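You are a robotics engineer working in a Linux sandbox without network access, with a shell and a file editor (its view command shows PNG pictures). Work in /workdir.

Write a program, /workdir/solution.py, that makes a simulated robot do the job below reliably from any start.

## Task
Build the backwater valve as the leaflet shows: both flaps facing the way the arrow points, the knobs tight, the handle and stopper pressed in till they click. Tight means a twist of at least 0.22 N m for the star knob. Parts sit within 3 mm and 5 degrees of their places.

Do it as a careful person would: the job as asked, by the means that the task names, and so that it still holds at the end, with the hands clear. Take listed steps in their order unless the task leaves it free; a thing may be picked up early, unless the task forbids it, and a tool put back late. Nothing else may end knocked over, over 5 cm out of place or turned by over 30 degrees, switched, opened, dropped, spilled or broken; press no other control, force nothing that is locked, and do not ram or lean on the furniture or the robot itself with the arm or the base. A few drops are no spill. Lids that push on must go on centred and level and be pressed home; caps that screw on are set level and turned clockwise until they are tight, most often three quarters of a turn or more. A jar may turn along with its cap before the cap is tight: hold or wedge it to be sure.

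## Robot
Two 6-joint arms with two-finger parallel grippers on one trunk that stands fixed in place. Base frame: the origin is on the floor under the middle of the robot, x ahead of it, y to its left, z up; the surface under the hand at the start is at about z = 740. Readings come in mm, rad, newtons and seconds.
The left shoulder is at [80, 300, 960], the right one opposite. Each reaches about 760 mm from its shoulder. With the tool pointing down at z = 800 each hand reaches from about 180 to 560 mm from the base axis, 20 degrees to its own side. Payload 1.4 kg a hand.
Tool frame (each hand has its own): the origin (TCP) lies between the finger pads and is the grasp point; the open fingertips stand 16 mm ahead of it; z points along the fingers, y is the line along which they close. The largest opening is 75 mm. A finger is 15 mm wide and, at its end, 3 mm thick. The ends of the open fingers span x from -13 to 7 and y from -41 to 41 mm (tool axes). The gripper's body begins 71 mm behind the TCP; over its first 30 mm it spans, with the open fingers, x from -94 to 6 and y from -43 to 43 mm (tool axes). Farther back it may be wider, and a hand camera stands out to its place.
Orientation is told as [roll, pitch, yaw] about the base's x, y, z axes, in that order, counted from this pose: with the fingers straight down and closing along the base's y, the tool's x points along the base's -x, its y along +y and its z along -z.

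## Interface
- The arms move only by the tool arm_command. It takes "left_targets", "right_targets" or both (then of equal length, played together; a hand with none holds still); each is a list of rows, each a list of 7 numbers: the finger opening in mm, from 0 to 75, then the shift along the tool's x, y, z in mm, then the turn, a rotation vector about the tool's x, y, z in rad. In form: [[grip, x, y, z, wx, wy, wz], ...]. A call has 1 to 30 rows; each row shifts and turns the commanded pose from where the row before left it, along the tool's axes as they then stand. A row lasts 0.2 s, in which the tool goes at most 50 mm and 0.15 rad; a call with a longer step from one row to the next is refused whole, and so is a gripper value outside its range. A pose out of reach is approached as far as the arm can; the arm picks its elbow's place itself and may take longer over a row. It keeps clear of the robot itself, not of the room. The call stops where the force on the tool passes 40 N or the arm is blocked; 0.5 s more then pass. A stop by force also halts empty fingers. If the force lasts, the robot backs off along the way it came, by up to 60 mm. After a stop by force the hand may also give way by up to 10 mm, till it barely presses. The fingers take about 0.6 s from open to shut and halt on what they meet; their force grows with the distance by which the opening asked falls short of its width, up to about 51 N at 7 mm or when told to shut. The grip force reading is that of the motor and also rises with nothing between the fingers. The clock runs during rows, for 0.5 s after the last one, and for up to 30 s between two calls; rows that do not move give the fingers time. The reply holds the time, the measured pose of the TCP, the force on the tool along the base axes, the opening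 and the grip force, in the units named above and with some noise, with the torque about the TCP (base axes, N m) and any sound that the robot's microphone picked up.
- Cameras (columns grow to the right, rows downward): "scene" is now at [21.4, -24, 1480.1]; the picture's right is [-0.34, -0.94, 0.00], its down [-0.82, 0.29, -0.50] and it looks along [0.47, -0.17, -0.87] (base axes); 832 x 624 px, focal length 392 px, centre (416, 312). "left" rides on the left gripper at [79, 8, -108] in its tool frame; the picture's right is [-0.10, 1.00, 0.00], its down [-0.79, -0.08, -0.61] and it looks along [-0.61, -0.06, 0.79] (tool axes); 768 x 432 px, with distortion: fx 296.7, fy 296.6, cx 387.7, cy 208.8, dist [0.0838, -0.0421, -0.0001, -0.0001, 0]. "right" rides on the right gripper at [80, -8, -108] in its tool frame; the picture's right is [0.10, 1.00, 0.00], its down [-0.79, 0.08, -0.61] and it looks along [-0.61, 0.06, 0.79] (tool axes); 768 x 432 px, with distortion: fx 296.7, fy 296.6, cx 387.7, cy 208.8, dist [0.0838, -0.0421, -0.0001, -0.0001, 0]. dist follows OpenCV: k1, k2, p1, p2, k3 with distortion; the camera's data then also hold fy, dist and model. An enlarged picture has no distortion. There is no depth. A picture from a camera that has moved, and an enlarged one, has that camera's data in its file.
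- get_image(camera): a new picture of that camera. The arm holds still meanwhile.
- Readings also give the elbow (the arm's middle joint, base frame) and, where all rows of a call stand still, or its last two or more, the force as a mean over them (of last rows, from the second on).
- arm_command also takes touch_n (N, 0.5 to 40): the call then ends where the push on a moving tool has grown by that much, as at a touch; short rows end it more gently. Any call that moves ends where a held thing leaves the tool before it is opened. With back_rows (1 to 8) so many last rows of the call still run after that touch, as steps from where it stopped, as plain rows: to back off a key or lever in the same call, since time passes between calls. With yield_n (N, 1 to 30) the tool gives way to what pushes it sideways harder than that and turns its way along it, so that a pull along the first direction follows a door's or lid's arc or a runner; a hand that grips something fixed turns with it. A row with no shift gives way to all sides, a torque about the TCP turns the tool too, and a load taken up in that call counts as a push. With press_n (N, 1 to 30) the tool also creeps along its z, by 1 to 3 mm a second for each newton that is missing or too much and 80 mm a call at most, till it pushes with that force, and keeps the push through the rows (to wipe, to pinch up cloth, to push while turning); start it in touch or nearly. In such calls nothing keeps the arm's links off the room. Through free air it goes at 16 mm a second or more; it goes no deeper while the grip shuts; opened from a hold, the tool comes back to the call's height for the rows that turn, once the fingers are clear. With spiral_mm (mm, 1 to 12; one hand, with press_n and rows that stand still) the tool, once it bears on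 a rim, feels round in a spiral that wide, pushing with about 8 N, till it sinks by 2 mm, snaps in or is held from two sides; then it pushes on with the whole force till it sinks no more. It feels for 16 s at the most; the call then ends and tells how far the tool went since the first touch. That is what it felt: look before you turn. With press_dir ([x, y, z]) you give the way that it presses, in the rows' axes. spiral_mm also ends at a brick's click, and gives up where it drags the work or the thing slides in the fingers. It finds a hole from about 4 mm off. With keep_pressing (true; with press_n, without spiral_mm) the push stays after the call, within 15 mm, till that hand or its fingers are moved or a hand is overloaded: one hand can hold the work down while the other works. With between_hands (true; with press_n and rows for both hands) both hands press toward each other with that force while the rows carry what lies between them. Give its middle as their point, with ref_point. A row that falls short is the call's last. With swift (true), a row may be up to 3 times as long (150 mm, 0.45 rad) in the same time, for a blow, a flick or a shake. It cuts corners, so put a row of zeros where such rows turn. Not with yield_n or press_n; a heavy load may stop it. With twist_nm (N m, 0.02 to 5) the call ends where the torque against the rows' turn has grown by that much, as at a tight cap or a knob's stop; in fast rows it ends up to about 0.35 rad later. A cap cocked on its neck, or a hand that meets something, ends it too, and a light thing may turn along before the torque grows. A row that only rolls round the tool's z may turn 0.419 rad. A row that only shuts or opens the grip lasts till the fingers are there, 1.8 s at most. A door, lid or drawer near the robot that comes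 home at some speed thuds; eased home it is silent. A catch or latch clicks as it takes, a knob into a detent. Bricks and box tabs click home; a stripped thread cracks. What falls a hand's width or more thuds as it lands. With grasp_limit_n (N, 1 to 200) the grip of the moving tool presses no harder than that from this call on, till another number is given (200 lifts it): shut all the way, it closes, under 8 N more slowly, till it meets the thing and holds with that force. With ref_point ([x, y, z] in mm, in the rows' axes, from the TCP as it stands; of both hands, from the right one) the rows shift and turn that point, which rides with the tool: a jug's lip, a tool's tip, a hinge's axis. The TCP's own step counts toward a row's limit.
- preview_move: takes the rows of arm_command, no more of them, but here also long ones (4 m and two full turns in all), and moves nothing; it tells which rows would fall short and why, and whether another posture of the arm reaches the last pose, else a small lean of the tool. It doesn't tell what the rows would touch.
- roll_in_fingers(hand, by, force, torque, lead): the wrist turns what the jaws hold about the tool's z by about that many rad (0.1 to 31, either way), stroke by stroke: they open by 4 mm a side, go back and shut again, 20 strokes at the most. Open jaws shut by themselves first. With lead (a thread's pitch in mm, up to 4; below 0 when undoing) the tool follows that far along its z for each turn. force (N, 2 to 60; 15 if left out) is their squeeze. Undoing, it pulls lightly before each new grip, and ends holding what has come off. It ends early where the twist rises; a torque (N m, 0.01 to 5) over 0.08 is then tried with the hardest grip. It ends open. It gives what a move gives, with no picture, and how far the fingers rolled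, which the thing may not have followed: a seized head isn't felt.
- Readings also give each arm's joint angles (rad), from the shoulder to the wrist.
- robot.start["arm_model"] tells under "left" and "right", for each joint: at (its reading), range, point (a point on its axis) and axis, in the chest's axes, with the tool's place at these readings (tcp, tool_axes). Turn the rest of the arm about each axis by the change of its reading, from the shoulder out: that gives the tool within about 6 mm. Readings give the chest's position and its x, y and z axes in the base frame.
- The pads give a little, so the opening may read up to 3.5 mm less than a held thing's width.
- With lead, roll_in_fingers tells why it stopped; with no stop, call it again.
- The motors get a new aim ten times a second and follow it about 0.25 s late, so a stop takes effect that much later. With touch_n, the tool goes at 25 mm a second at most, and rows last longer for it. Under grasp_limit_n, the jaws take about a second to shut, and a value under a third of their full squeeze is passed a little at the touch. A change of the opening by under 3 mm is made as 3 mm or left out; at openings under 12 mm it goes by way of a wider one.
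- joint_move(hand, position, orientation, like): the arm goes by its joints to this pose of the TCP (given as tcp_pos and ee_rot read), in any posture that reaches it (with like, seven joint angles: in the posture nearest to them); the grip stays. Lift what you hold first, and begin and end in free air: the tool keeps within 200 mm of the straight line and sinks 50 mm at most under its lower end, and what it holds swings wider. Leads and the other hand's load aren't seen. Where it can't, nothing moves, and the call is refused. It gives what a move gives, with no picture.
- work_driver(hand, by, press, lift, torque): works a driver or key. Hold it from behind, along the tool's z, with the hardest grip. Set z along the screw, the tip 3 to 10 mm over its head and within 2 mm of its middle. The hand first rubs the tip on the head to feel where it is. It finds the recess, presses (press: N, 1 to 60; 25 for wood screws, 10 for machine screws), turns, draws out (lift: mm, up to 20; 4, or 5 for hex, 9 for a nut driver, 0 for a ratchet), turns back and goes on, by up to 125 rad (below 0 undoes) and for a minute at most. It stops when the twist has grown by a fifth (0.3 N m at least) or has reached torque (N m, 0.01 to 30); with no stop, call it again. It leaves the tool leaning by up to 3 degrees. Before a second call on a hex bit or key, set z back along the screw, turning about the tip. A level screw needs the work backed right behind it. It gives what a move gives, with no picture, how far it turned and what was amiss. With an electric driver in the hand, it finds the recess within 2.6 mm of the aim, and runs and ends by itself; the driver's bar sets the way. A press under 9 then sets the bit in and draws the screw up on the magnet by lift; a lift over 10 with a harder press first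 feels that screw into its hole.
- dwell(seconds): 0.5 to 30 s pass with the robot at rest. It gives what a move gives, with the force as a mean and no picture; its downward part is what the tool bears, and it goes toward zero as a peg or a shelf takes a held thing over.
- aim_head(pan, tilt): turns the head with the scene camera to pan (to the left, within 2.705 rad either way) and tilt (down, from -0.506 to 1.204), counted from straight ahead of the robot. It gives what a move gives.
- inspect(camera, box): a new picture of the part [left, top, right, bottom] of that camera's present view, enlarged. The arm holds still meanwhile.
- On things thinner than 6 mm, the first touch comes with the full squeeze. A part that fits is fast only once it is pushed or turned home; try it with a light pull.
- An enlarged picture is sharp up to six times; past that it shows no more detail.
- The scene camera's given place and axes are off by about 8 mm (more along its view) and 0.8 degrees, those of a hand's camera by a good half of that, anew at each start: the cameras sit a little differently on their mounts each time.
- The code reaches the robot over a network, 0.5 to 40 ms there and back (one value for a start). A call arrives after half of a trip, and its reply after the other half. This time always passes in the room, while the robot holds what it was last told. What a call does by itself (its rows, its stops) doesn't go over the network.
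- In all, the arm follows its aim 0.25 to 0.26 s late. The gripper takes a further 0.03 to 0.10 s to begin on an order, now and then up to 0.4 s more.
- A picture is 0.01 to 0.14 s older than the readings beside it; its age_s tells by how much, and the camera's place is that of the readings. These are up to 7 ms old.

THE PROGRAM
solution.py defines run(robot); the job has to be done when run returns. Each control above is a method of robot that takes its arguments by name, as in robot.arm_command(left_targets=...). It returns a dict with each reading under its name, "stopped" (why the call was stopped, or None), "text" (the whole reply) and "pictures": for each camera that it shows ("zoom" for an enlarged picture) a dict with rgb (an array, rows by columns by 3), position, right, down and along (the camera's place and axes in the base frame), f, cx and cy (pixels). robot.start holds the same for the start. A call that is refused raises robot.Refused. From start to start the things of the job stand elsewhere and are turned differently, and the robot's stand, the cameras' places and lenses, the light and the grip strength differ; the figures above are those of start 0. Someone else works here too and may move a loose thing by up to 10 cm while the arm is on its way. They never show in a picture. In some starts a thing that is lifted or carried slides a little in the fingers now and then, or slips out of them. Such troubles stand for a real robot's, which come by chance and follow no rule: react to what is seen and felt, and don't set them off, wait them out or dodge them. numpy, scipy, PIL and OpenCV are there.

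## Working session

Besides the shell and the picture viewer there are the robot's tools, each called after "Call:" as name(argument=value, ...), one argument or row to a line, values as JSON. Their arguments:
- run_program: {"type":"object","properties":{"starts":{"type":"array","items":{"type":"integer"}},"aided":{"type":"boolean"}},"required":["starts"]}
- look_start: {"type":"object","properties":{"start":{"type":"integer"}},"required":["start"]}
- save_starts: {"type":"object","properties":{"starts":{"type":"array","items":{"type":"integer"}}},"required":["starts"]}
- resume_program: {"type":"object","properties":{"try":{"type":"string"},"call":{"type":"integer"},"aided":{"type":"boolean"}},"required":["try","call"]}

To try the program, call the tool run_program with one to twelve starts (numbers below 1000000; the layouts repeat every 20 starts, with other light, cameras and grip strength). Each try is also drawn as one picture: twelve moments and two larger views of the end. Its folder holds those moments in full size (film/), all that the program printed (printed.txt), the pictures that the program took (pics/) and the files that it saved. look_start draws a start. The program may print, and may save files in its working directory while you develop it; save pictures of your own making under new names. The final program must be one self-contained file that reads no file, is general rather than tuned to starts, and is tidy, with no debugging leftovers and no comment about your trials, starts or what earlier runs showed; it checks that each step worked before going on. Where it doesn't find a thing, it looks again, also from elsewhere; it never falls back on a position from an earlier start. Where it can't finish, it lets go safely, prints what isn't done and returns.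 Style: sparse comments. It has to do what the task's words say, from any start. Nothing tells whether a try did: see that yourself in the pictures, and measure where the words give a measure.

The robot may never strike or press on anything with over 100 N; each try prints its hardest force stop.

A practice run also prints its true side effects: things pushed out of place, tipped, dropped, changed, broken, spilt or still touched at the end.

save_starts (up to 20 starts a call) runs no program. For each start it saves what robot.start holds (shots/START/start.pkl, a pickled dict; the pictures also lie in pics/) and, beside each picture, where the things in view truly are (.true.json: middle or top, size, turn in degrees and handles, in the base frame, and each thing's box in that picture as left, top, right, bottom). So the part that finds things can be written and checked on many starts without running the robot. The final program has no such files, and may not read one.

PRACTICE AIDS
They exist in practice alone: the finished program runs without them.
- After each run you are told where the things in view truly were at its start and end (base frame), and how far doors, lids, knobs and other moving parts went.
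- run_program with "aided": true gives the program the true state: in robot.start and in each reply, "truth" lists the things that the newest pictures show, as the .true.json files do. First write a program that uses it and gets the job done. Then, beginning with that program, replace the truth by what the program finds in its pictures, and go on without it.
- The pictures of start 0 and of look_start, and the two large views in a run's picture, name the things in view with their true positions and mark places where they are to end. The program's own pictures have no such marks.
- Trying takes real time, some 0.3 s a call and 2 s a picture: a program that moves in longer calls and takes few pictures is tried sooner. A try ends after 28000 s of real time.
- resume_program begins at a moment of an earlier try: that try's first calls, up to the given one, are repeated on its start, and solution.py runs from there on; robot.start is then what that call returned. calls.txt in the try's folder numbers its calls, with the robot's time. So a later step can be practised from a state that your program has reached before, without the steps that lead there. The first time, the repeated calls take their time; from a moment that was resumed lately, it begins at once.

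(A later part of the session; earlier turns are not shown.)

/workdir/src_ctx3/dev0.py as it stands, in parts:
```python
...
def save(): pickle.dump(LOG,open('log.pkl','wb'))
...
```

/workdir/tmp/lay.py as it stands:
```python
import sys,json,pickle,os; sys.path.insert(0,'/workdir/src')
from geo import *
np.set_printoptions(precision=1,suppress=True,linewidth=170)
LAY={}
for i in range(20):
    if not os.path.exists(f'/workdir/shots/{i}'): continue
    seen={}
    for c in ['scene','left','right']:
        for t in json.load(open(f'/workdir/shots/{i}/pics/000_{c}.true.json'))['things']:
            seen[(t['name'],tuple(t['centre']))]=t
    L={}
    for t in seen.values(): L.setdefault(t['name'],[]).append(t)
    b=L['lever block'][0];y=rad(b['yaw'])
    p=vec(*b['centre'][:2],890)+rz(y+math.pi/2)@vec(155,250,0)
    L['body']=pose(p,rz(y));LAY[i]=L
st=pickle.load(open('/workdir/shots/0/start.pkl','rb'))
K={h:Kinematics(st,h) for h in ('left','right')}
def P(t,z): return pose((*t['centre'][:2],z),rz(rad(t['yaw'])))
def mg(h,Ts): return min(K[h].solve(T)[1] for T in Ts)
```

```bash
cd /workdir && for f in e4 e6 e7 e8; do echo "#### $f"; cat tmp/$f.py; done; echo "#### plantest"; cat tmp/plantest.py
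```

```text
#### e4
def main(robot):
    c = dev_setup(robot); checkpoint(c, "setup")
    at = lambda x, y, z, a=0: c.body.T @ pose((x, y, z), rz(a))
    for name, x in zip(('steel gate', 'black gate'), SLOTS):
        t = c.things[name]
        arm, poses = c.bring(t, [((z + 130) / 40, [at(x, 0, 12), at(x, 0, -50), at(x, 0, z)]) for z in (-130, -120, -110, -100, -90)])
        checkpoint(c, name + ' held')
        arm.travel(shifted(poses[0], 10 * UP) @ inv(arm.grasp))
        focus = apply(c.body.T, [(x, -70, -10), (x, 70, -10), (x, 0, 120)])
        w = c.post_watcher(arm, poses, focus)
        c.line_up(arm, shifted(poses[0], -4 * UP), focus, w, np.array([(0, -62, 0), (0, 62, 0), (0, 0, 40)]))
        c.where(name)
        for z in np.r_[-10, -25, -60, poses[-1][2, 3] - FLANGE]:
            stop = arm.glide(at(x, 0, z) @ inv(arm.grasp), 20, touch_n=12)
            c.say(arm, f'down {z}', stop); print(fmt(twist_between(at(x, 0, z), t.T, apply(t.T, (0, 0, 0)))))
        c.where(name)
        if stop: return
        c.unhand(arm); t.T = at(x, 0, FLOOR)
        arm.glide(backed(arm.place(), 50)); w.retire(); arm.retire()
        c.where(name)
        checkpoint(c, name + ' in')
#### e6
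def main(robot):
    global VERBOSE; VERBOSE = False
    c = restore(robot, '/workdir/runs/012_start2/state_203.pkl')
    at = lambda x, y, z, a=0: c.body.T @ pose((x, y, z), rz(a))
    holes = np.array([(x, y, 0) for x, y in STUDS])
    for name, goals in (('gasket', [(0, [at(0, 0, 35, a), at(0, 0, 8.5, a)]) for a in (0, math.pi)]), ('lid', [(0, [at(0, 0, 35), at(0, 0, 3)])])):
        t = c.things[name]
        arm, poses = c.bring(t, goals)
        checkpoint(c, name + ' held')
        arm.travel(shifted(poses[0], 10 * UP) @ inv(arm.grasp))
        focus = apply(c.body.T, holes + (0, 0, 15))
        w = c.post_watcher(arm, poses, focus)
        c.line_up(arm, shifted(poses[0], -10 * UP), focus, w, holes)
        c.where(name)
        for P in (shifted(poses[0], -22 * UP), poses[-1]):
            stop = arm.glide(P @ inv(arm.grasp), 15, touch_n=10)
            c.say(arm, f'down', stop); print(fmt(twist_between(P, t.T, apply(t.T, (0, 0, 0)))))
        c.gauge(arm, focus, w); print(fmt(twist_between(P, t.T, apply(t.T, (0, 0, 0)))))
        c.where(name)
        c.unhand(arm); t.T = shifted(poses[-1], -8.5 * UP * (name == 'gasket'))
        arm.glide(backed(arm.place(), 50)); w.retire(); arm.retire()
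        c.where(name)
        c.valve = Shape().add(c.valve).add(t.shape, inv(c.body.T) @ t.T)
        checkpoint(c, name + ' in')
#### e7
def main(robot):
    global VERBOSE; VERBOSE = False
    c = restore(robot, '/workdir/runs/013_start2/state_350.pkl'); c.built = ['body', 'gasket', 'lid']
    for a in c.arms: a.sure = None
    at = lambda x, y, z, a=0: c.body.T @ pose((x, y, z), rz(a))
    def true_knob(x, y):
        r = c.call('inspect', camera='scene', box=c.head.box(apply(c.body.T, [(x, y, 20)]), 60)); out = []
        for t in truth_things(r).get('star knob', []):
            p = apply(inv(c.body.T) @ c.W, vec(*t['centre']))
            if np.hypot(p[0] - x, p[1] - y) < 60: out.append((p.round(1), t['yaw'], t.get('tilt')))
        return out
    for name, (x, y) in (('knob 2', (97, -77)),):
        t = c.things[name]
        arm, poses = c.bring(t, [(0, [at(x, y, 35, a), at(x, y, 15, a), at(x, y, 15, a - FIFTH)]) for a in angles(0, 350, 10)])
        checkpoint(c, name + ' held')
        arm.travel(shifted(poses[0], 10 * UP) @ inv(arm.grasp))
        focus = apply(c.body.T, [(x, y, 0), (x, y, 50)])
        w = c.post_watcher(arm, poses, focus)
        P = shifted(poses[0], -11 * UP)
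        c.line_up(arm, P, focus, w, np.array([(0, 0, 0), (0, 0, 12.)]))
        print('lean', deg(math.acos(-arm.place()[2, 2])), true_knob(x, y))
        checkpoint(c, name + ' over')
        stop = arm.glide(shifted(P, -12 * UP) @ inv(arm.grasp), 10, touch_n=5)
        c.say(arm, 'down', stop); print(fmt(twist_between(P, t.T, t.T[:3, 3])), true_knob(x, y))
        c.gauge(arm, focus, w); print(fmt(twist_between(P, t.T, t.T[:3, 3])))
        axis, start = apply(c.body.T, (x, y, 0)), arm.aim_for(shifted(P, (t.T[2, 3] - P[2, 3] - 2) * UP) @ inv(arm.grasp))
        T0 = shifted(P, (t.T[2, 3] - P[2, 3] - 2) * UP) @ inv(arm.grasp)
        for k in range(12):
            T = shifted(T0, -0.25 * k * UP); arc = [arm.aim_for(turned(T, rz(-FIFTH * s), axis)) for s in np.linspace(0, 1, 10)]
            stop = arm.send(arc[1:] + arc[-1:]); c.say(arm, f'stroke {k}', stop); print('    ', true_knob(x, y))
            if stop: break
            arm.held = None; arm.fingers(50); arm.send(arc[::-1][1:] + arc[:1]); arm.fingers(0); c.say(arm, 'regrip')
        checkpoint(c, name + ' started')
#### e8
def main(robot):
    global VERBOSE; VERBOSE = False
    c = restore(robot, '/workdir/runs/014_start2/state_464.pkl'); arm = c.arms[0]; w = c.arms[1]
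    at = lambda x, y, z, a=0: c.body.T @ pose((x, y, z), rz(a))
    def true(name, x, y):
        r = c.call('inspect', camera='scene', box=c.head.box(apply(c.body.T, [(x, y, 20)]), 60)); out = []
        for t in truth_things(r).get(TRUE_NAMES[name], []):
            p = apply(inv(c.body.T) @ c.W, vec(*t['centre']))
            if np.hypot(p[0] - x, p[1] - y) < 60: out.append((p.round(1), t['yaw'], t.get('tilt')))
        return out
    x, y = 97, -77; axis = apply(c.body.T, (x, y, 0)); T0 = arm.place(); tight = False
    for k in range(24):
        T = shifted(T0, -0.25 * k * UP); arc = [arm.aim_for(turned(T, rz(-FIFTH * s), axis)) for s in np.linspace(0, 1, 10)]
        stop = arm.send(arc[1:] + arc[-1:], twist_nm=0.25)
        print(k, 'z %.1f' % (arm.place()[2, 3] - FLANGE), 'turned %.0f' % deg(rotvec(arm.place() @ inv(T))[2]), 'Tq', arm.torque, 'F', arm.force, 'open', arm.opening, stop)
        if stop:
            print(true('knob', x, y)); T = arm.place()
            for j in range(1, 9):
                arm.send([arm.aim_for(turned(T, rz(-0.06 * j), axis))] * 4)
                print('   more', j, 'turned %.1f' % deg(rotvec(arm.place() @ inv(T))[2]), 'Tq', arm.torque, 'F', arm.force, 'open', arm.opening)
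                if arm.torque[2] > 0.8: break
            print(true('knob', x, y)); arm.aim = arm.read; break
        arm.fingers(50); arm.send(arc[::-1][1:] + arc[:1]); arm.fingers(0)
    arm.fingers(52); arm.glide(backed(arm.place(), 50)); c.things['knob 2'].T = at(x, y, 11); w.retire(); arm.retire(); print(true('knob', x, y))
    checkpoint(c, 'knob done')
    for name, x, seat, turns in (('stopper', TEST, 11.5, angles(0, 345, 15)), ('handle', LOCK, -8, (0, math.pi))):
        t = c.things[name]
        arm, poses = c.bring(t, [(0, [at(x, 0, 35, a), at(x, 0, seat, a)]) for a in turns])
        arm.travel(shifted(poses[0], 10 * UP) @ inv(arm.grasp))
        focus = apply(c.body.T, [(x, 0, 10), (x, 0, 80)])
        w = c.post_watcher(arm, poses, focus)
        P = shifted(poses[0], -8 * UP)
        c.line_up(arm, P, focus, w, np.array([(0, 0, 0), (0, 0, 12.)]))
        print('lean', deg(math.acos(-arm.place()[2, 2])), true(name, x, 0))
        checkpoint(c, name + ' over')
        stop = arm.glide(shifted(poses[-1], -3 * UP) @ inv(arm.grasp), 10, touch_n=6)
        c.say(arm, 'down', stop); print(fmt(twist_between(poses[-1], t.T, t.T[:3, 3])), true(name, x, 0))
        for f in (10, 18, 26, 30):
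            down = arm.read[:3, :3].T @ -UP
            stop = arm.send([arm.aim] * 12, press_n=f, press_dir=[float(v) for v in down]); arm.aim = arm.read
            print(c.reply['text'].split('time_s')[0][:250]); c.say(arm, f'press {f}', stop); print(fmt(twist_between(poses[-1], t.T, t.T[:3, 3])), true(name, x, 0))
        c.unhand(arm); arm.glide(backed(arm.place(), 50)); w.retire(); arm.retire(); print(true(name, x, 0)); t.T = poses[-1]
        checkpoint(c, name + ' done')
#### plantest
import os,sys;os.environ['MODS']='geo vis parts hand arm cal plan'
exec(open('/workdir/dv.py').read());exec(open('/workdir/tmp/lay.py').read().replace('from geo import *',''))
class R: start=pickle.load(open('/workdir/shots/2/start.pkl','rb'))
class C(Bench):
    def free_places(s,thing):
        if thing.shape is GATE: return []
        out=[];obs=s.obstacles(without=[thing]);rng=np.random.default_rng(0)
        for _ in range(4000):
            p=apply(s.body.T,(rng.uniform(-600,560),rng.uniform(-350,200),0));P=turned(thing.T,rz(rng.uniform(0,6.283)),thing.T[:3,3]);P[:2,3]=p[:2];P[2,3]-=16*(thing.shape is GASKET)
            if min(np.linalg.norm(p[:2]-a.kin.base[:2]) for a in s.arms)>620: continue
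            pts=apply(P,thing.shape.cloud);l=apply(inv(s.body.T),pts)
            if l[:,1].min()>-360 and l[:,1].max()<220 and min(sh.clearance(apply(inv(T),pts)) for sh,T in obs)>18: out.append(P)
            if len(out)>=500: break
        return out
    def free_air(s,n): return np.random.default_rng(0).uniform((300,-200,980),(520,200,1150),(n,3))
def cell(i):
    c=C(R);L=LAY[i];c.body=c.things['body']=Thing('body',BODY,L['body'])
    for n,m,s,z in (('steel flap gate','steel gate',GATE,750),('black flap gate','black gate',GATE,750),('backwater valve lid','lid',LID,740),('lid gasket','gasket',GASKET,756),('lever block','block',BLOCK,740),('test stopper','stopper',STOPPER,740)):
        if n in L: c.things[m]=Thing(m,s,P(L[n][0],z))
    for g in ('steel gate','black gate'): c.things[g].T=c.things[g].T@pose((-4,0,0))
    c.things['rest']=Thing('rest',REST,shifted(c.things['gasket'].T,-16*UP));c.things['rack']=Thing('rack',RACK,c.things['steel gate'].T@pose((-35,0,-10)))
    for k,t in enumerate(L['star knob']): c.things[f'knob {k}']=Thing(f'knob {k}',KNOB,P(t,740))
    t=L['locking handle'][0];Rr=rz(rad(t['yaw']))@rx(rad(t['tilt']));c.things['handle']=Thing('handle',HANDLE,pose(vec(*t['centre'])-Rr@vec(0,0,29),Rr))
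    return c
def desc(p):
    def g(a,x):
        z=x.T[:3,2];return f"{a.name[0].upper()}w{x.width}({np.round(apply(x.T,(0,0,14))).astype(int).tolist()} {deg(math.acos(-z[2])):.0f})".replace(', ',',')
    o=[]
    for s in p:
        o.append(g(s[1],s[2]) if s[0]=='take' else f"lay{np.round(s[1][:2,3])}" if s[0]=='lay' else f"PASS t{deg(tilt_of(s[1])):.0f} "+g(s[2],s[3]) if s[0]=='pass' else 'put%.0f'%(s[1][-1][2,3]-890))
    return ' '.join(o)
def goals(c,name):
    B=c.body.T;at=lambda x,y,z,a=0:B@pose((x,y,z),rz(a))
    if 'gate' in name:
        x=SLOTS[name[0]=='b'];return [((z+130)/40,[at(x,0,12),at(x,0,-50),at(x,0,z)]) for z in (-130,-120,-110,-100,-90)]
    if name=='gasket': return [(0,[at(0,0,35,a),at(0,0,8.5,a)]) for a in (0,math.pi)]
    if name=='lid': return [(0,[at(0,0,35),at(0,0,3)])]
    if name=='handle': return [(0,[at(LOCK,0,33,a),at(LOCK,0,-8,a)]) for a in (0,math.pi)]
    if name=='stopper': return [(0,[at(TEST,0,35,a),at(TEST,0,11.5,a)]) for a in angles(0,345,15)]
    x,y=STUDS[int(name[-1])];return [(0,[at(x,y,35,a),at(x,y,15,a),at(x,y,15,a-.6)]) for a in angles(0,350,10)]
if __name__=='__main__':
  only=sys.argv[2].split(',') if len(sys.argv)>2 else None
  for i in (map(int,sys.argv[1].split(',')) if sys.argv[1]!='all' else LAY):
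    c=cell(i);print('--',i)
    for n in ['steel gate','black gate','gasket','lid']+[f'knob {k}' for k in range(4)]+['handle','stopper']:
        if n not in c.things: continue
        G=goals(c,n);t0=time.time()
        if not only or any(o in n for o in only):
            try: pl=Planner(c,c.things[n],G);p=pl.solve();print(f'  {n:10} {pl.total:.1f} {time.time()-t0:.1f}s',desc(p))
            except Trouble as e: print(f'  {n:10} FAIL {time.time()-t0:.1f}s pick',np.isfinite(pl.rest[0]).sum(),'put',np.isfinite(pl.put.min(0)).sum())
        c.things[n].T=G[0][1][-1]
        if n=='gasket': c.things[n].T=c.body.T
```

```bash
cd /workdir && python3 -c "
from PIL import Image
im=Image.open('runs/016_start13/pics/012_zoom.png');print(im.size);im.resize((1248,936),Image.LANCZOS).convert('RGB').save('tmp/a.jpg',quality=92)"
```

```text
(832, 624)
```

View /workdir/tmp/a.jpg

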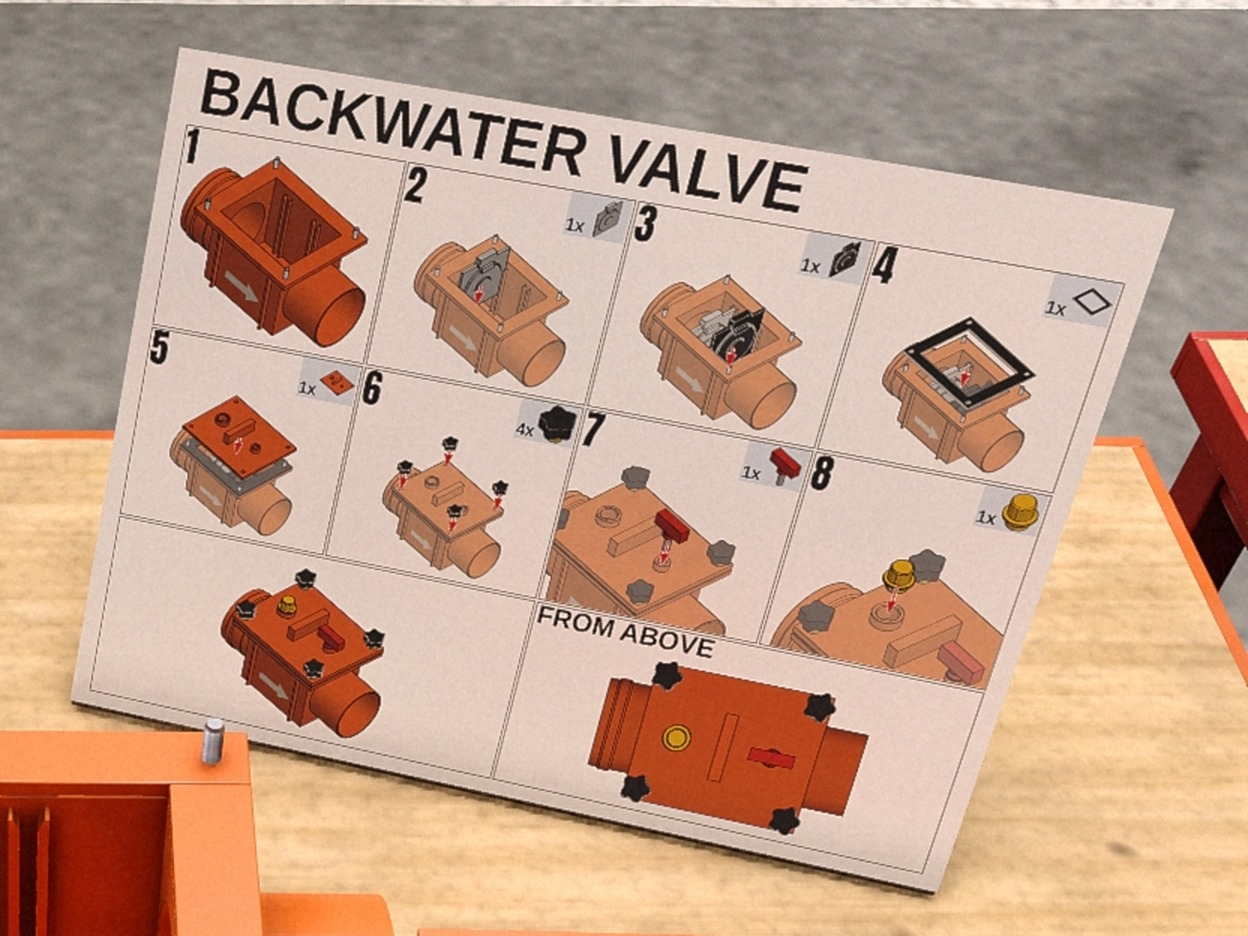

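```bash
cd /workdir && cut -c1-260 runs/015*/printed.txt | grep -v "^   [0-9]*_\|watcher" | sed -n 14,75p
```

```text
13 z 28.7 turned -71 Tq [-0.23  0.11  0.09] F [-1.4  2.2  0.1] open 36.4 None
14 z 28.8 turned -71 Tq [ 0.11  0.29 -0.06] F [ 2.6 -0.6  1.6] open 36.4 None
15 z 28.1 turned -71 Tq [0.2  0.13 0.05] F [-0.1 -0.1  1.5] open 36.4 None
16 z 28.2 turned -71 Tq [-0.15  0.05  0.05] F [-1.5  1.9 -0.5] open 36.4 None
17 z 27.4 turned -43 Tq [-0.17  0.07 -0.15] F [1.8 0.2 0.5] open 36.4 stopped in row 7 (left hand): the torque grew by the amount asked; the commanded pose is now the measured one
[(array([ 96., -77.,  24.]), 75.0, 0)]
   more 1 turned -1.0 Tq [ 0.04 -0.02  0.19] F [-2.4  1.7 -0.3] open 36.4
   more 2 turned -4.3 Tq [ 0.05 -0.05  0.29] F [ 0.4 -0.5 -0.6] open 36.4
   more 3 turned -7.0 Tq [0.03 0.05 0.36] F [ 1.3 -2.6  0.2] open 36.4
   more 4 turned -10.5 Tq [0.04 0.04 0.38] F [-1.8  0.   0.9] open 36.4
   more 5 turned -13.9 Tq [0.08 0.05 0.37] F [-1.3  0.1 -0.2] open 36.4
   more 6 turned -17.1 Tq [0.24 0.09 0.43] F [-0.4 -1.4  0.9] open 36.4
   more 7 turned -20.7 Tq [0.22 0.04 0.46] F [-2.3 -1.2  0.3] open 36.4
   more 8 turned -24.3 Tq [0.15 0.08 0.4 ] F [-1.9 -1.3  0.2] open 36.4
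[(array([ 96., -76.,  24.]), 51.0, 0)]
[(array([ 96., -76.,  24.]), 51.0, 0)]
=== CHECKPOINT knob done call 549 real 304s
PLAN Lw26([0,0,22] 38) put12
[559] l reach at [  35.1 -151.9  -92.6] lag [ 0.2 -0.1 -0.2] open 44.5 F [-0.2 -0.2 -0.7] Tq [ 0.01  0.02 -0.02] 
[563] l reach at [  34.7 -142.5 -116.1] lag [-0.3 -0.3 -0.4] open 44.5 F [ 0.4  0.1 -0.7] Tq [-0.02 -0.02 -0.01] 
[564] l clasp at [  34.9 -142.9 -115.5] lag [-0.7 -0.5  0.2] open 24.8 F [ 0.  -0.7 -0.6] Tq [-0.01 -0.05  0.01] 
[565] l lift at [  33.8 -142.9  -82. ] lag [ 0.   1.1 -1.5] open 24.8 F [-0.8 -0.7 -1.1] Tq [ 0.02 -0.02 -0.02] 
PLAN put12
[573] l line up at [-63.4 -10.4  59.8] lag [0.2 0.  0.5] open 24.8 F [1.2 0.4 0.5] Tq [-0.03  0.   -0.01] (np.float64(3.32), 0.2)
[577] l line up at [-62.6  -8.6  59.2] lag [0.5 0.2 0.6] open 24.8 F [ 2.1 -1.8  0.2] Tq [ 0.    0.01 -0.03] (np.float64(1.74), 0.22)
[581] l line up at [-64.3  -8.   59.3] lag [-0.3 -0.  -1.1] open 24.8 F [-1.1  0.8 -0.4] Tq [-0.02 -0.03  0.03] (np.float64(0.25), 0.23)
[592] l settled at [-63.9  -8.6  59.5] lag [-0.7 -0.3  0.1] open 24.8 F [ 0.6 -0.3 -1. ] Tq [0.01 0.   0.02] 1.4017802711501162
lean 38.29791443164364 [(array([-65.,  -0.,  43.]), -88.0, 1)]
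=== CHECKPOINT stopper over call 593 real 371s
[594] l down at [-64.1  -6.9  45.3] lag [0. 0. 0.] open 24.8 F [ 2.  -0.7  1.6] Tq [0.   0.02 0.01] stopped in row 10 (left hand): the force on the tool changed by as muc
[ 1.25 -0.19  1.48 -0.23 -0.45  0.11] [(array([-64.,   1.,  29.]), -88.0, 1)]

[596] l press 10 at [-65.   -6.8  42.6] lag [0. 0. 0.] open 24.8 F [-3.6  0.9  9.9] Tq [ 0.07  0.13 -0.01] 
[ 1.61  0.69 -1.14 -0.26 -0.86  0.14] [(array([-64.,   1.,  28.]), -88.0, 1)]
   SOUND 598 heard: snap

[598] l press 18 at [-64.7  -6.9  38.9] lag [0. 0. 0.] open 24.8 F [-9.4  0.8 18.1] Tq [0.25 0.06 0.07] 
[ 1.99  0.62 -4.77  0.22 -1.61 -0.28] [(array([-64.,   1.,  27.]), -88.0, 0)]

[600] l press 26 at [-64.7  -7.   33.3] lag [0. 0. 0.] open 24.8 F [-12.9   2.   26.1] Tq [0.16 0.14 0.1 ] 
[  2.33   0.74 -10.28   0.31  -2.    -0.25] [(array([-64.,   1.,  27.]), -88.0, 0)]

[602] l press 30 at [-66.   -7.7  27.4] lag [0. 0. 0.] open 24.8 F [-16.9   1.8  30.7] Tq [0.34 0.05 0.11] 
[  2.05   2.75 -16.05   1.12  -2.26  -0.34] [(array([-64.,   1.,  27.]), -89.0, 0)]
[(array([-64.,   1.,  27.]), -97.0, 0)]
=== CHECKPOINT stopper done call 608 real 413s
PLAN Rw22([0,-4,30] 68) lay[ 476. -538.] Rw56([0,-3,47] 75) put-8
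[614] r reach at [ 179.4 -104.5 -105.1] lag [ 0.2  0.2 -0.7] open 35.7 F [ 0.8 -0.5 -0.4] Tq [-0.01  0.01  0.  ] 
[621] r reach at [ 179.5  -81.3 -116.4] lag [0. 0. 0.] open 35.7 F [-2.4 -1.  11.6] Tq [ 0.   -0.01 -0.01] stopped in row 5 (right hand): the force on the tool changed by as muc
[622] r clasp at [ 178.9  -79.9 -118. ] lag [ 1.4  0.6 -1.6] open 0.0 F [0.5 0.8 4.5] Tq [-0.01 -0.03  0.  ] 
Traceback (most recent call last):
  File "solution.py", line 1617, in run
    try: main(robot)
         ~~~~^^^^^^^
  File "solution.py", line 1651, in main
    arm, poses = c.bring(t, [(0, [at(x, 0, 35, a), at(x, 0, seat, a)]) for a in turns])
                 ~~~~~~~^^^^^^^^^^^^^^^^^^^^^^^^^^^^^^^^^^^^^^^^^^^^^^^^^^^^^^^^^^^^^^^
  File "solution.py", line 1495, in bring
    self.take(thing, *step)
    ~~~~~~~~~^^^^^^^^^^^^^^
  File "solution.py", line 1456, in take
    self.clasp(arm, thing, grip)
```

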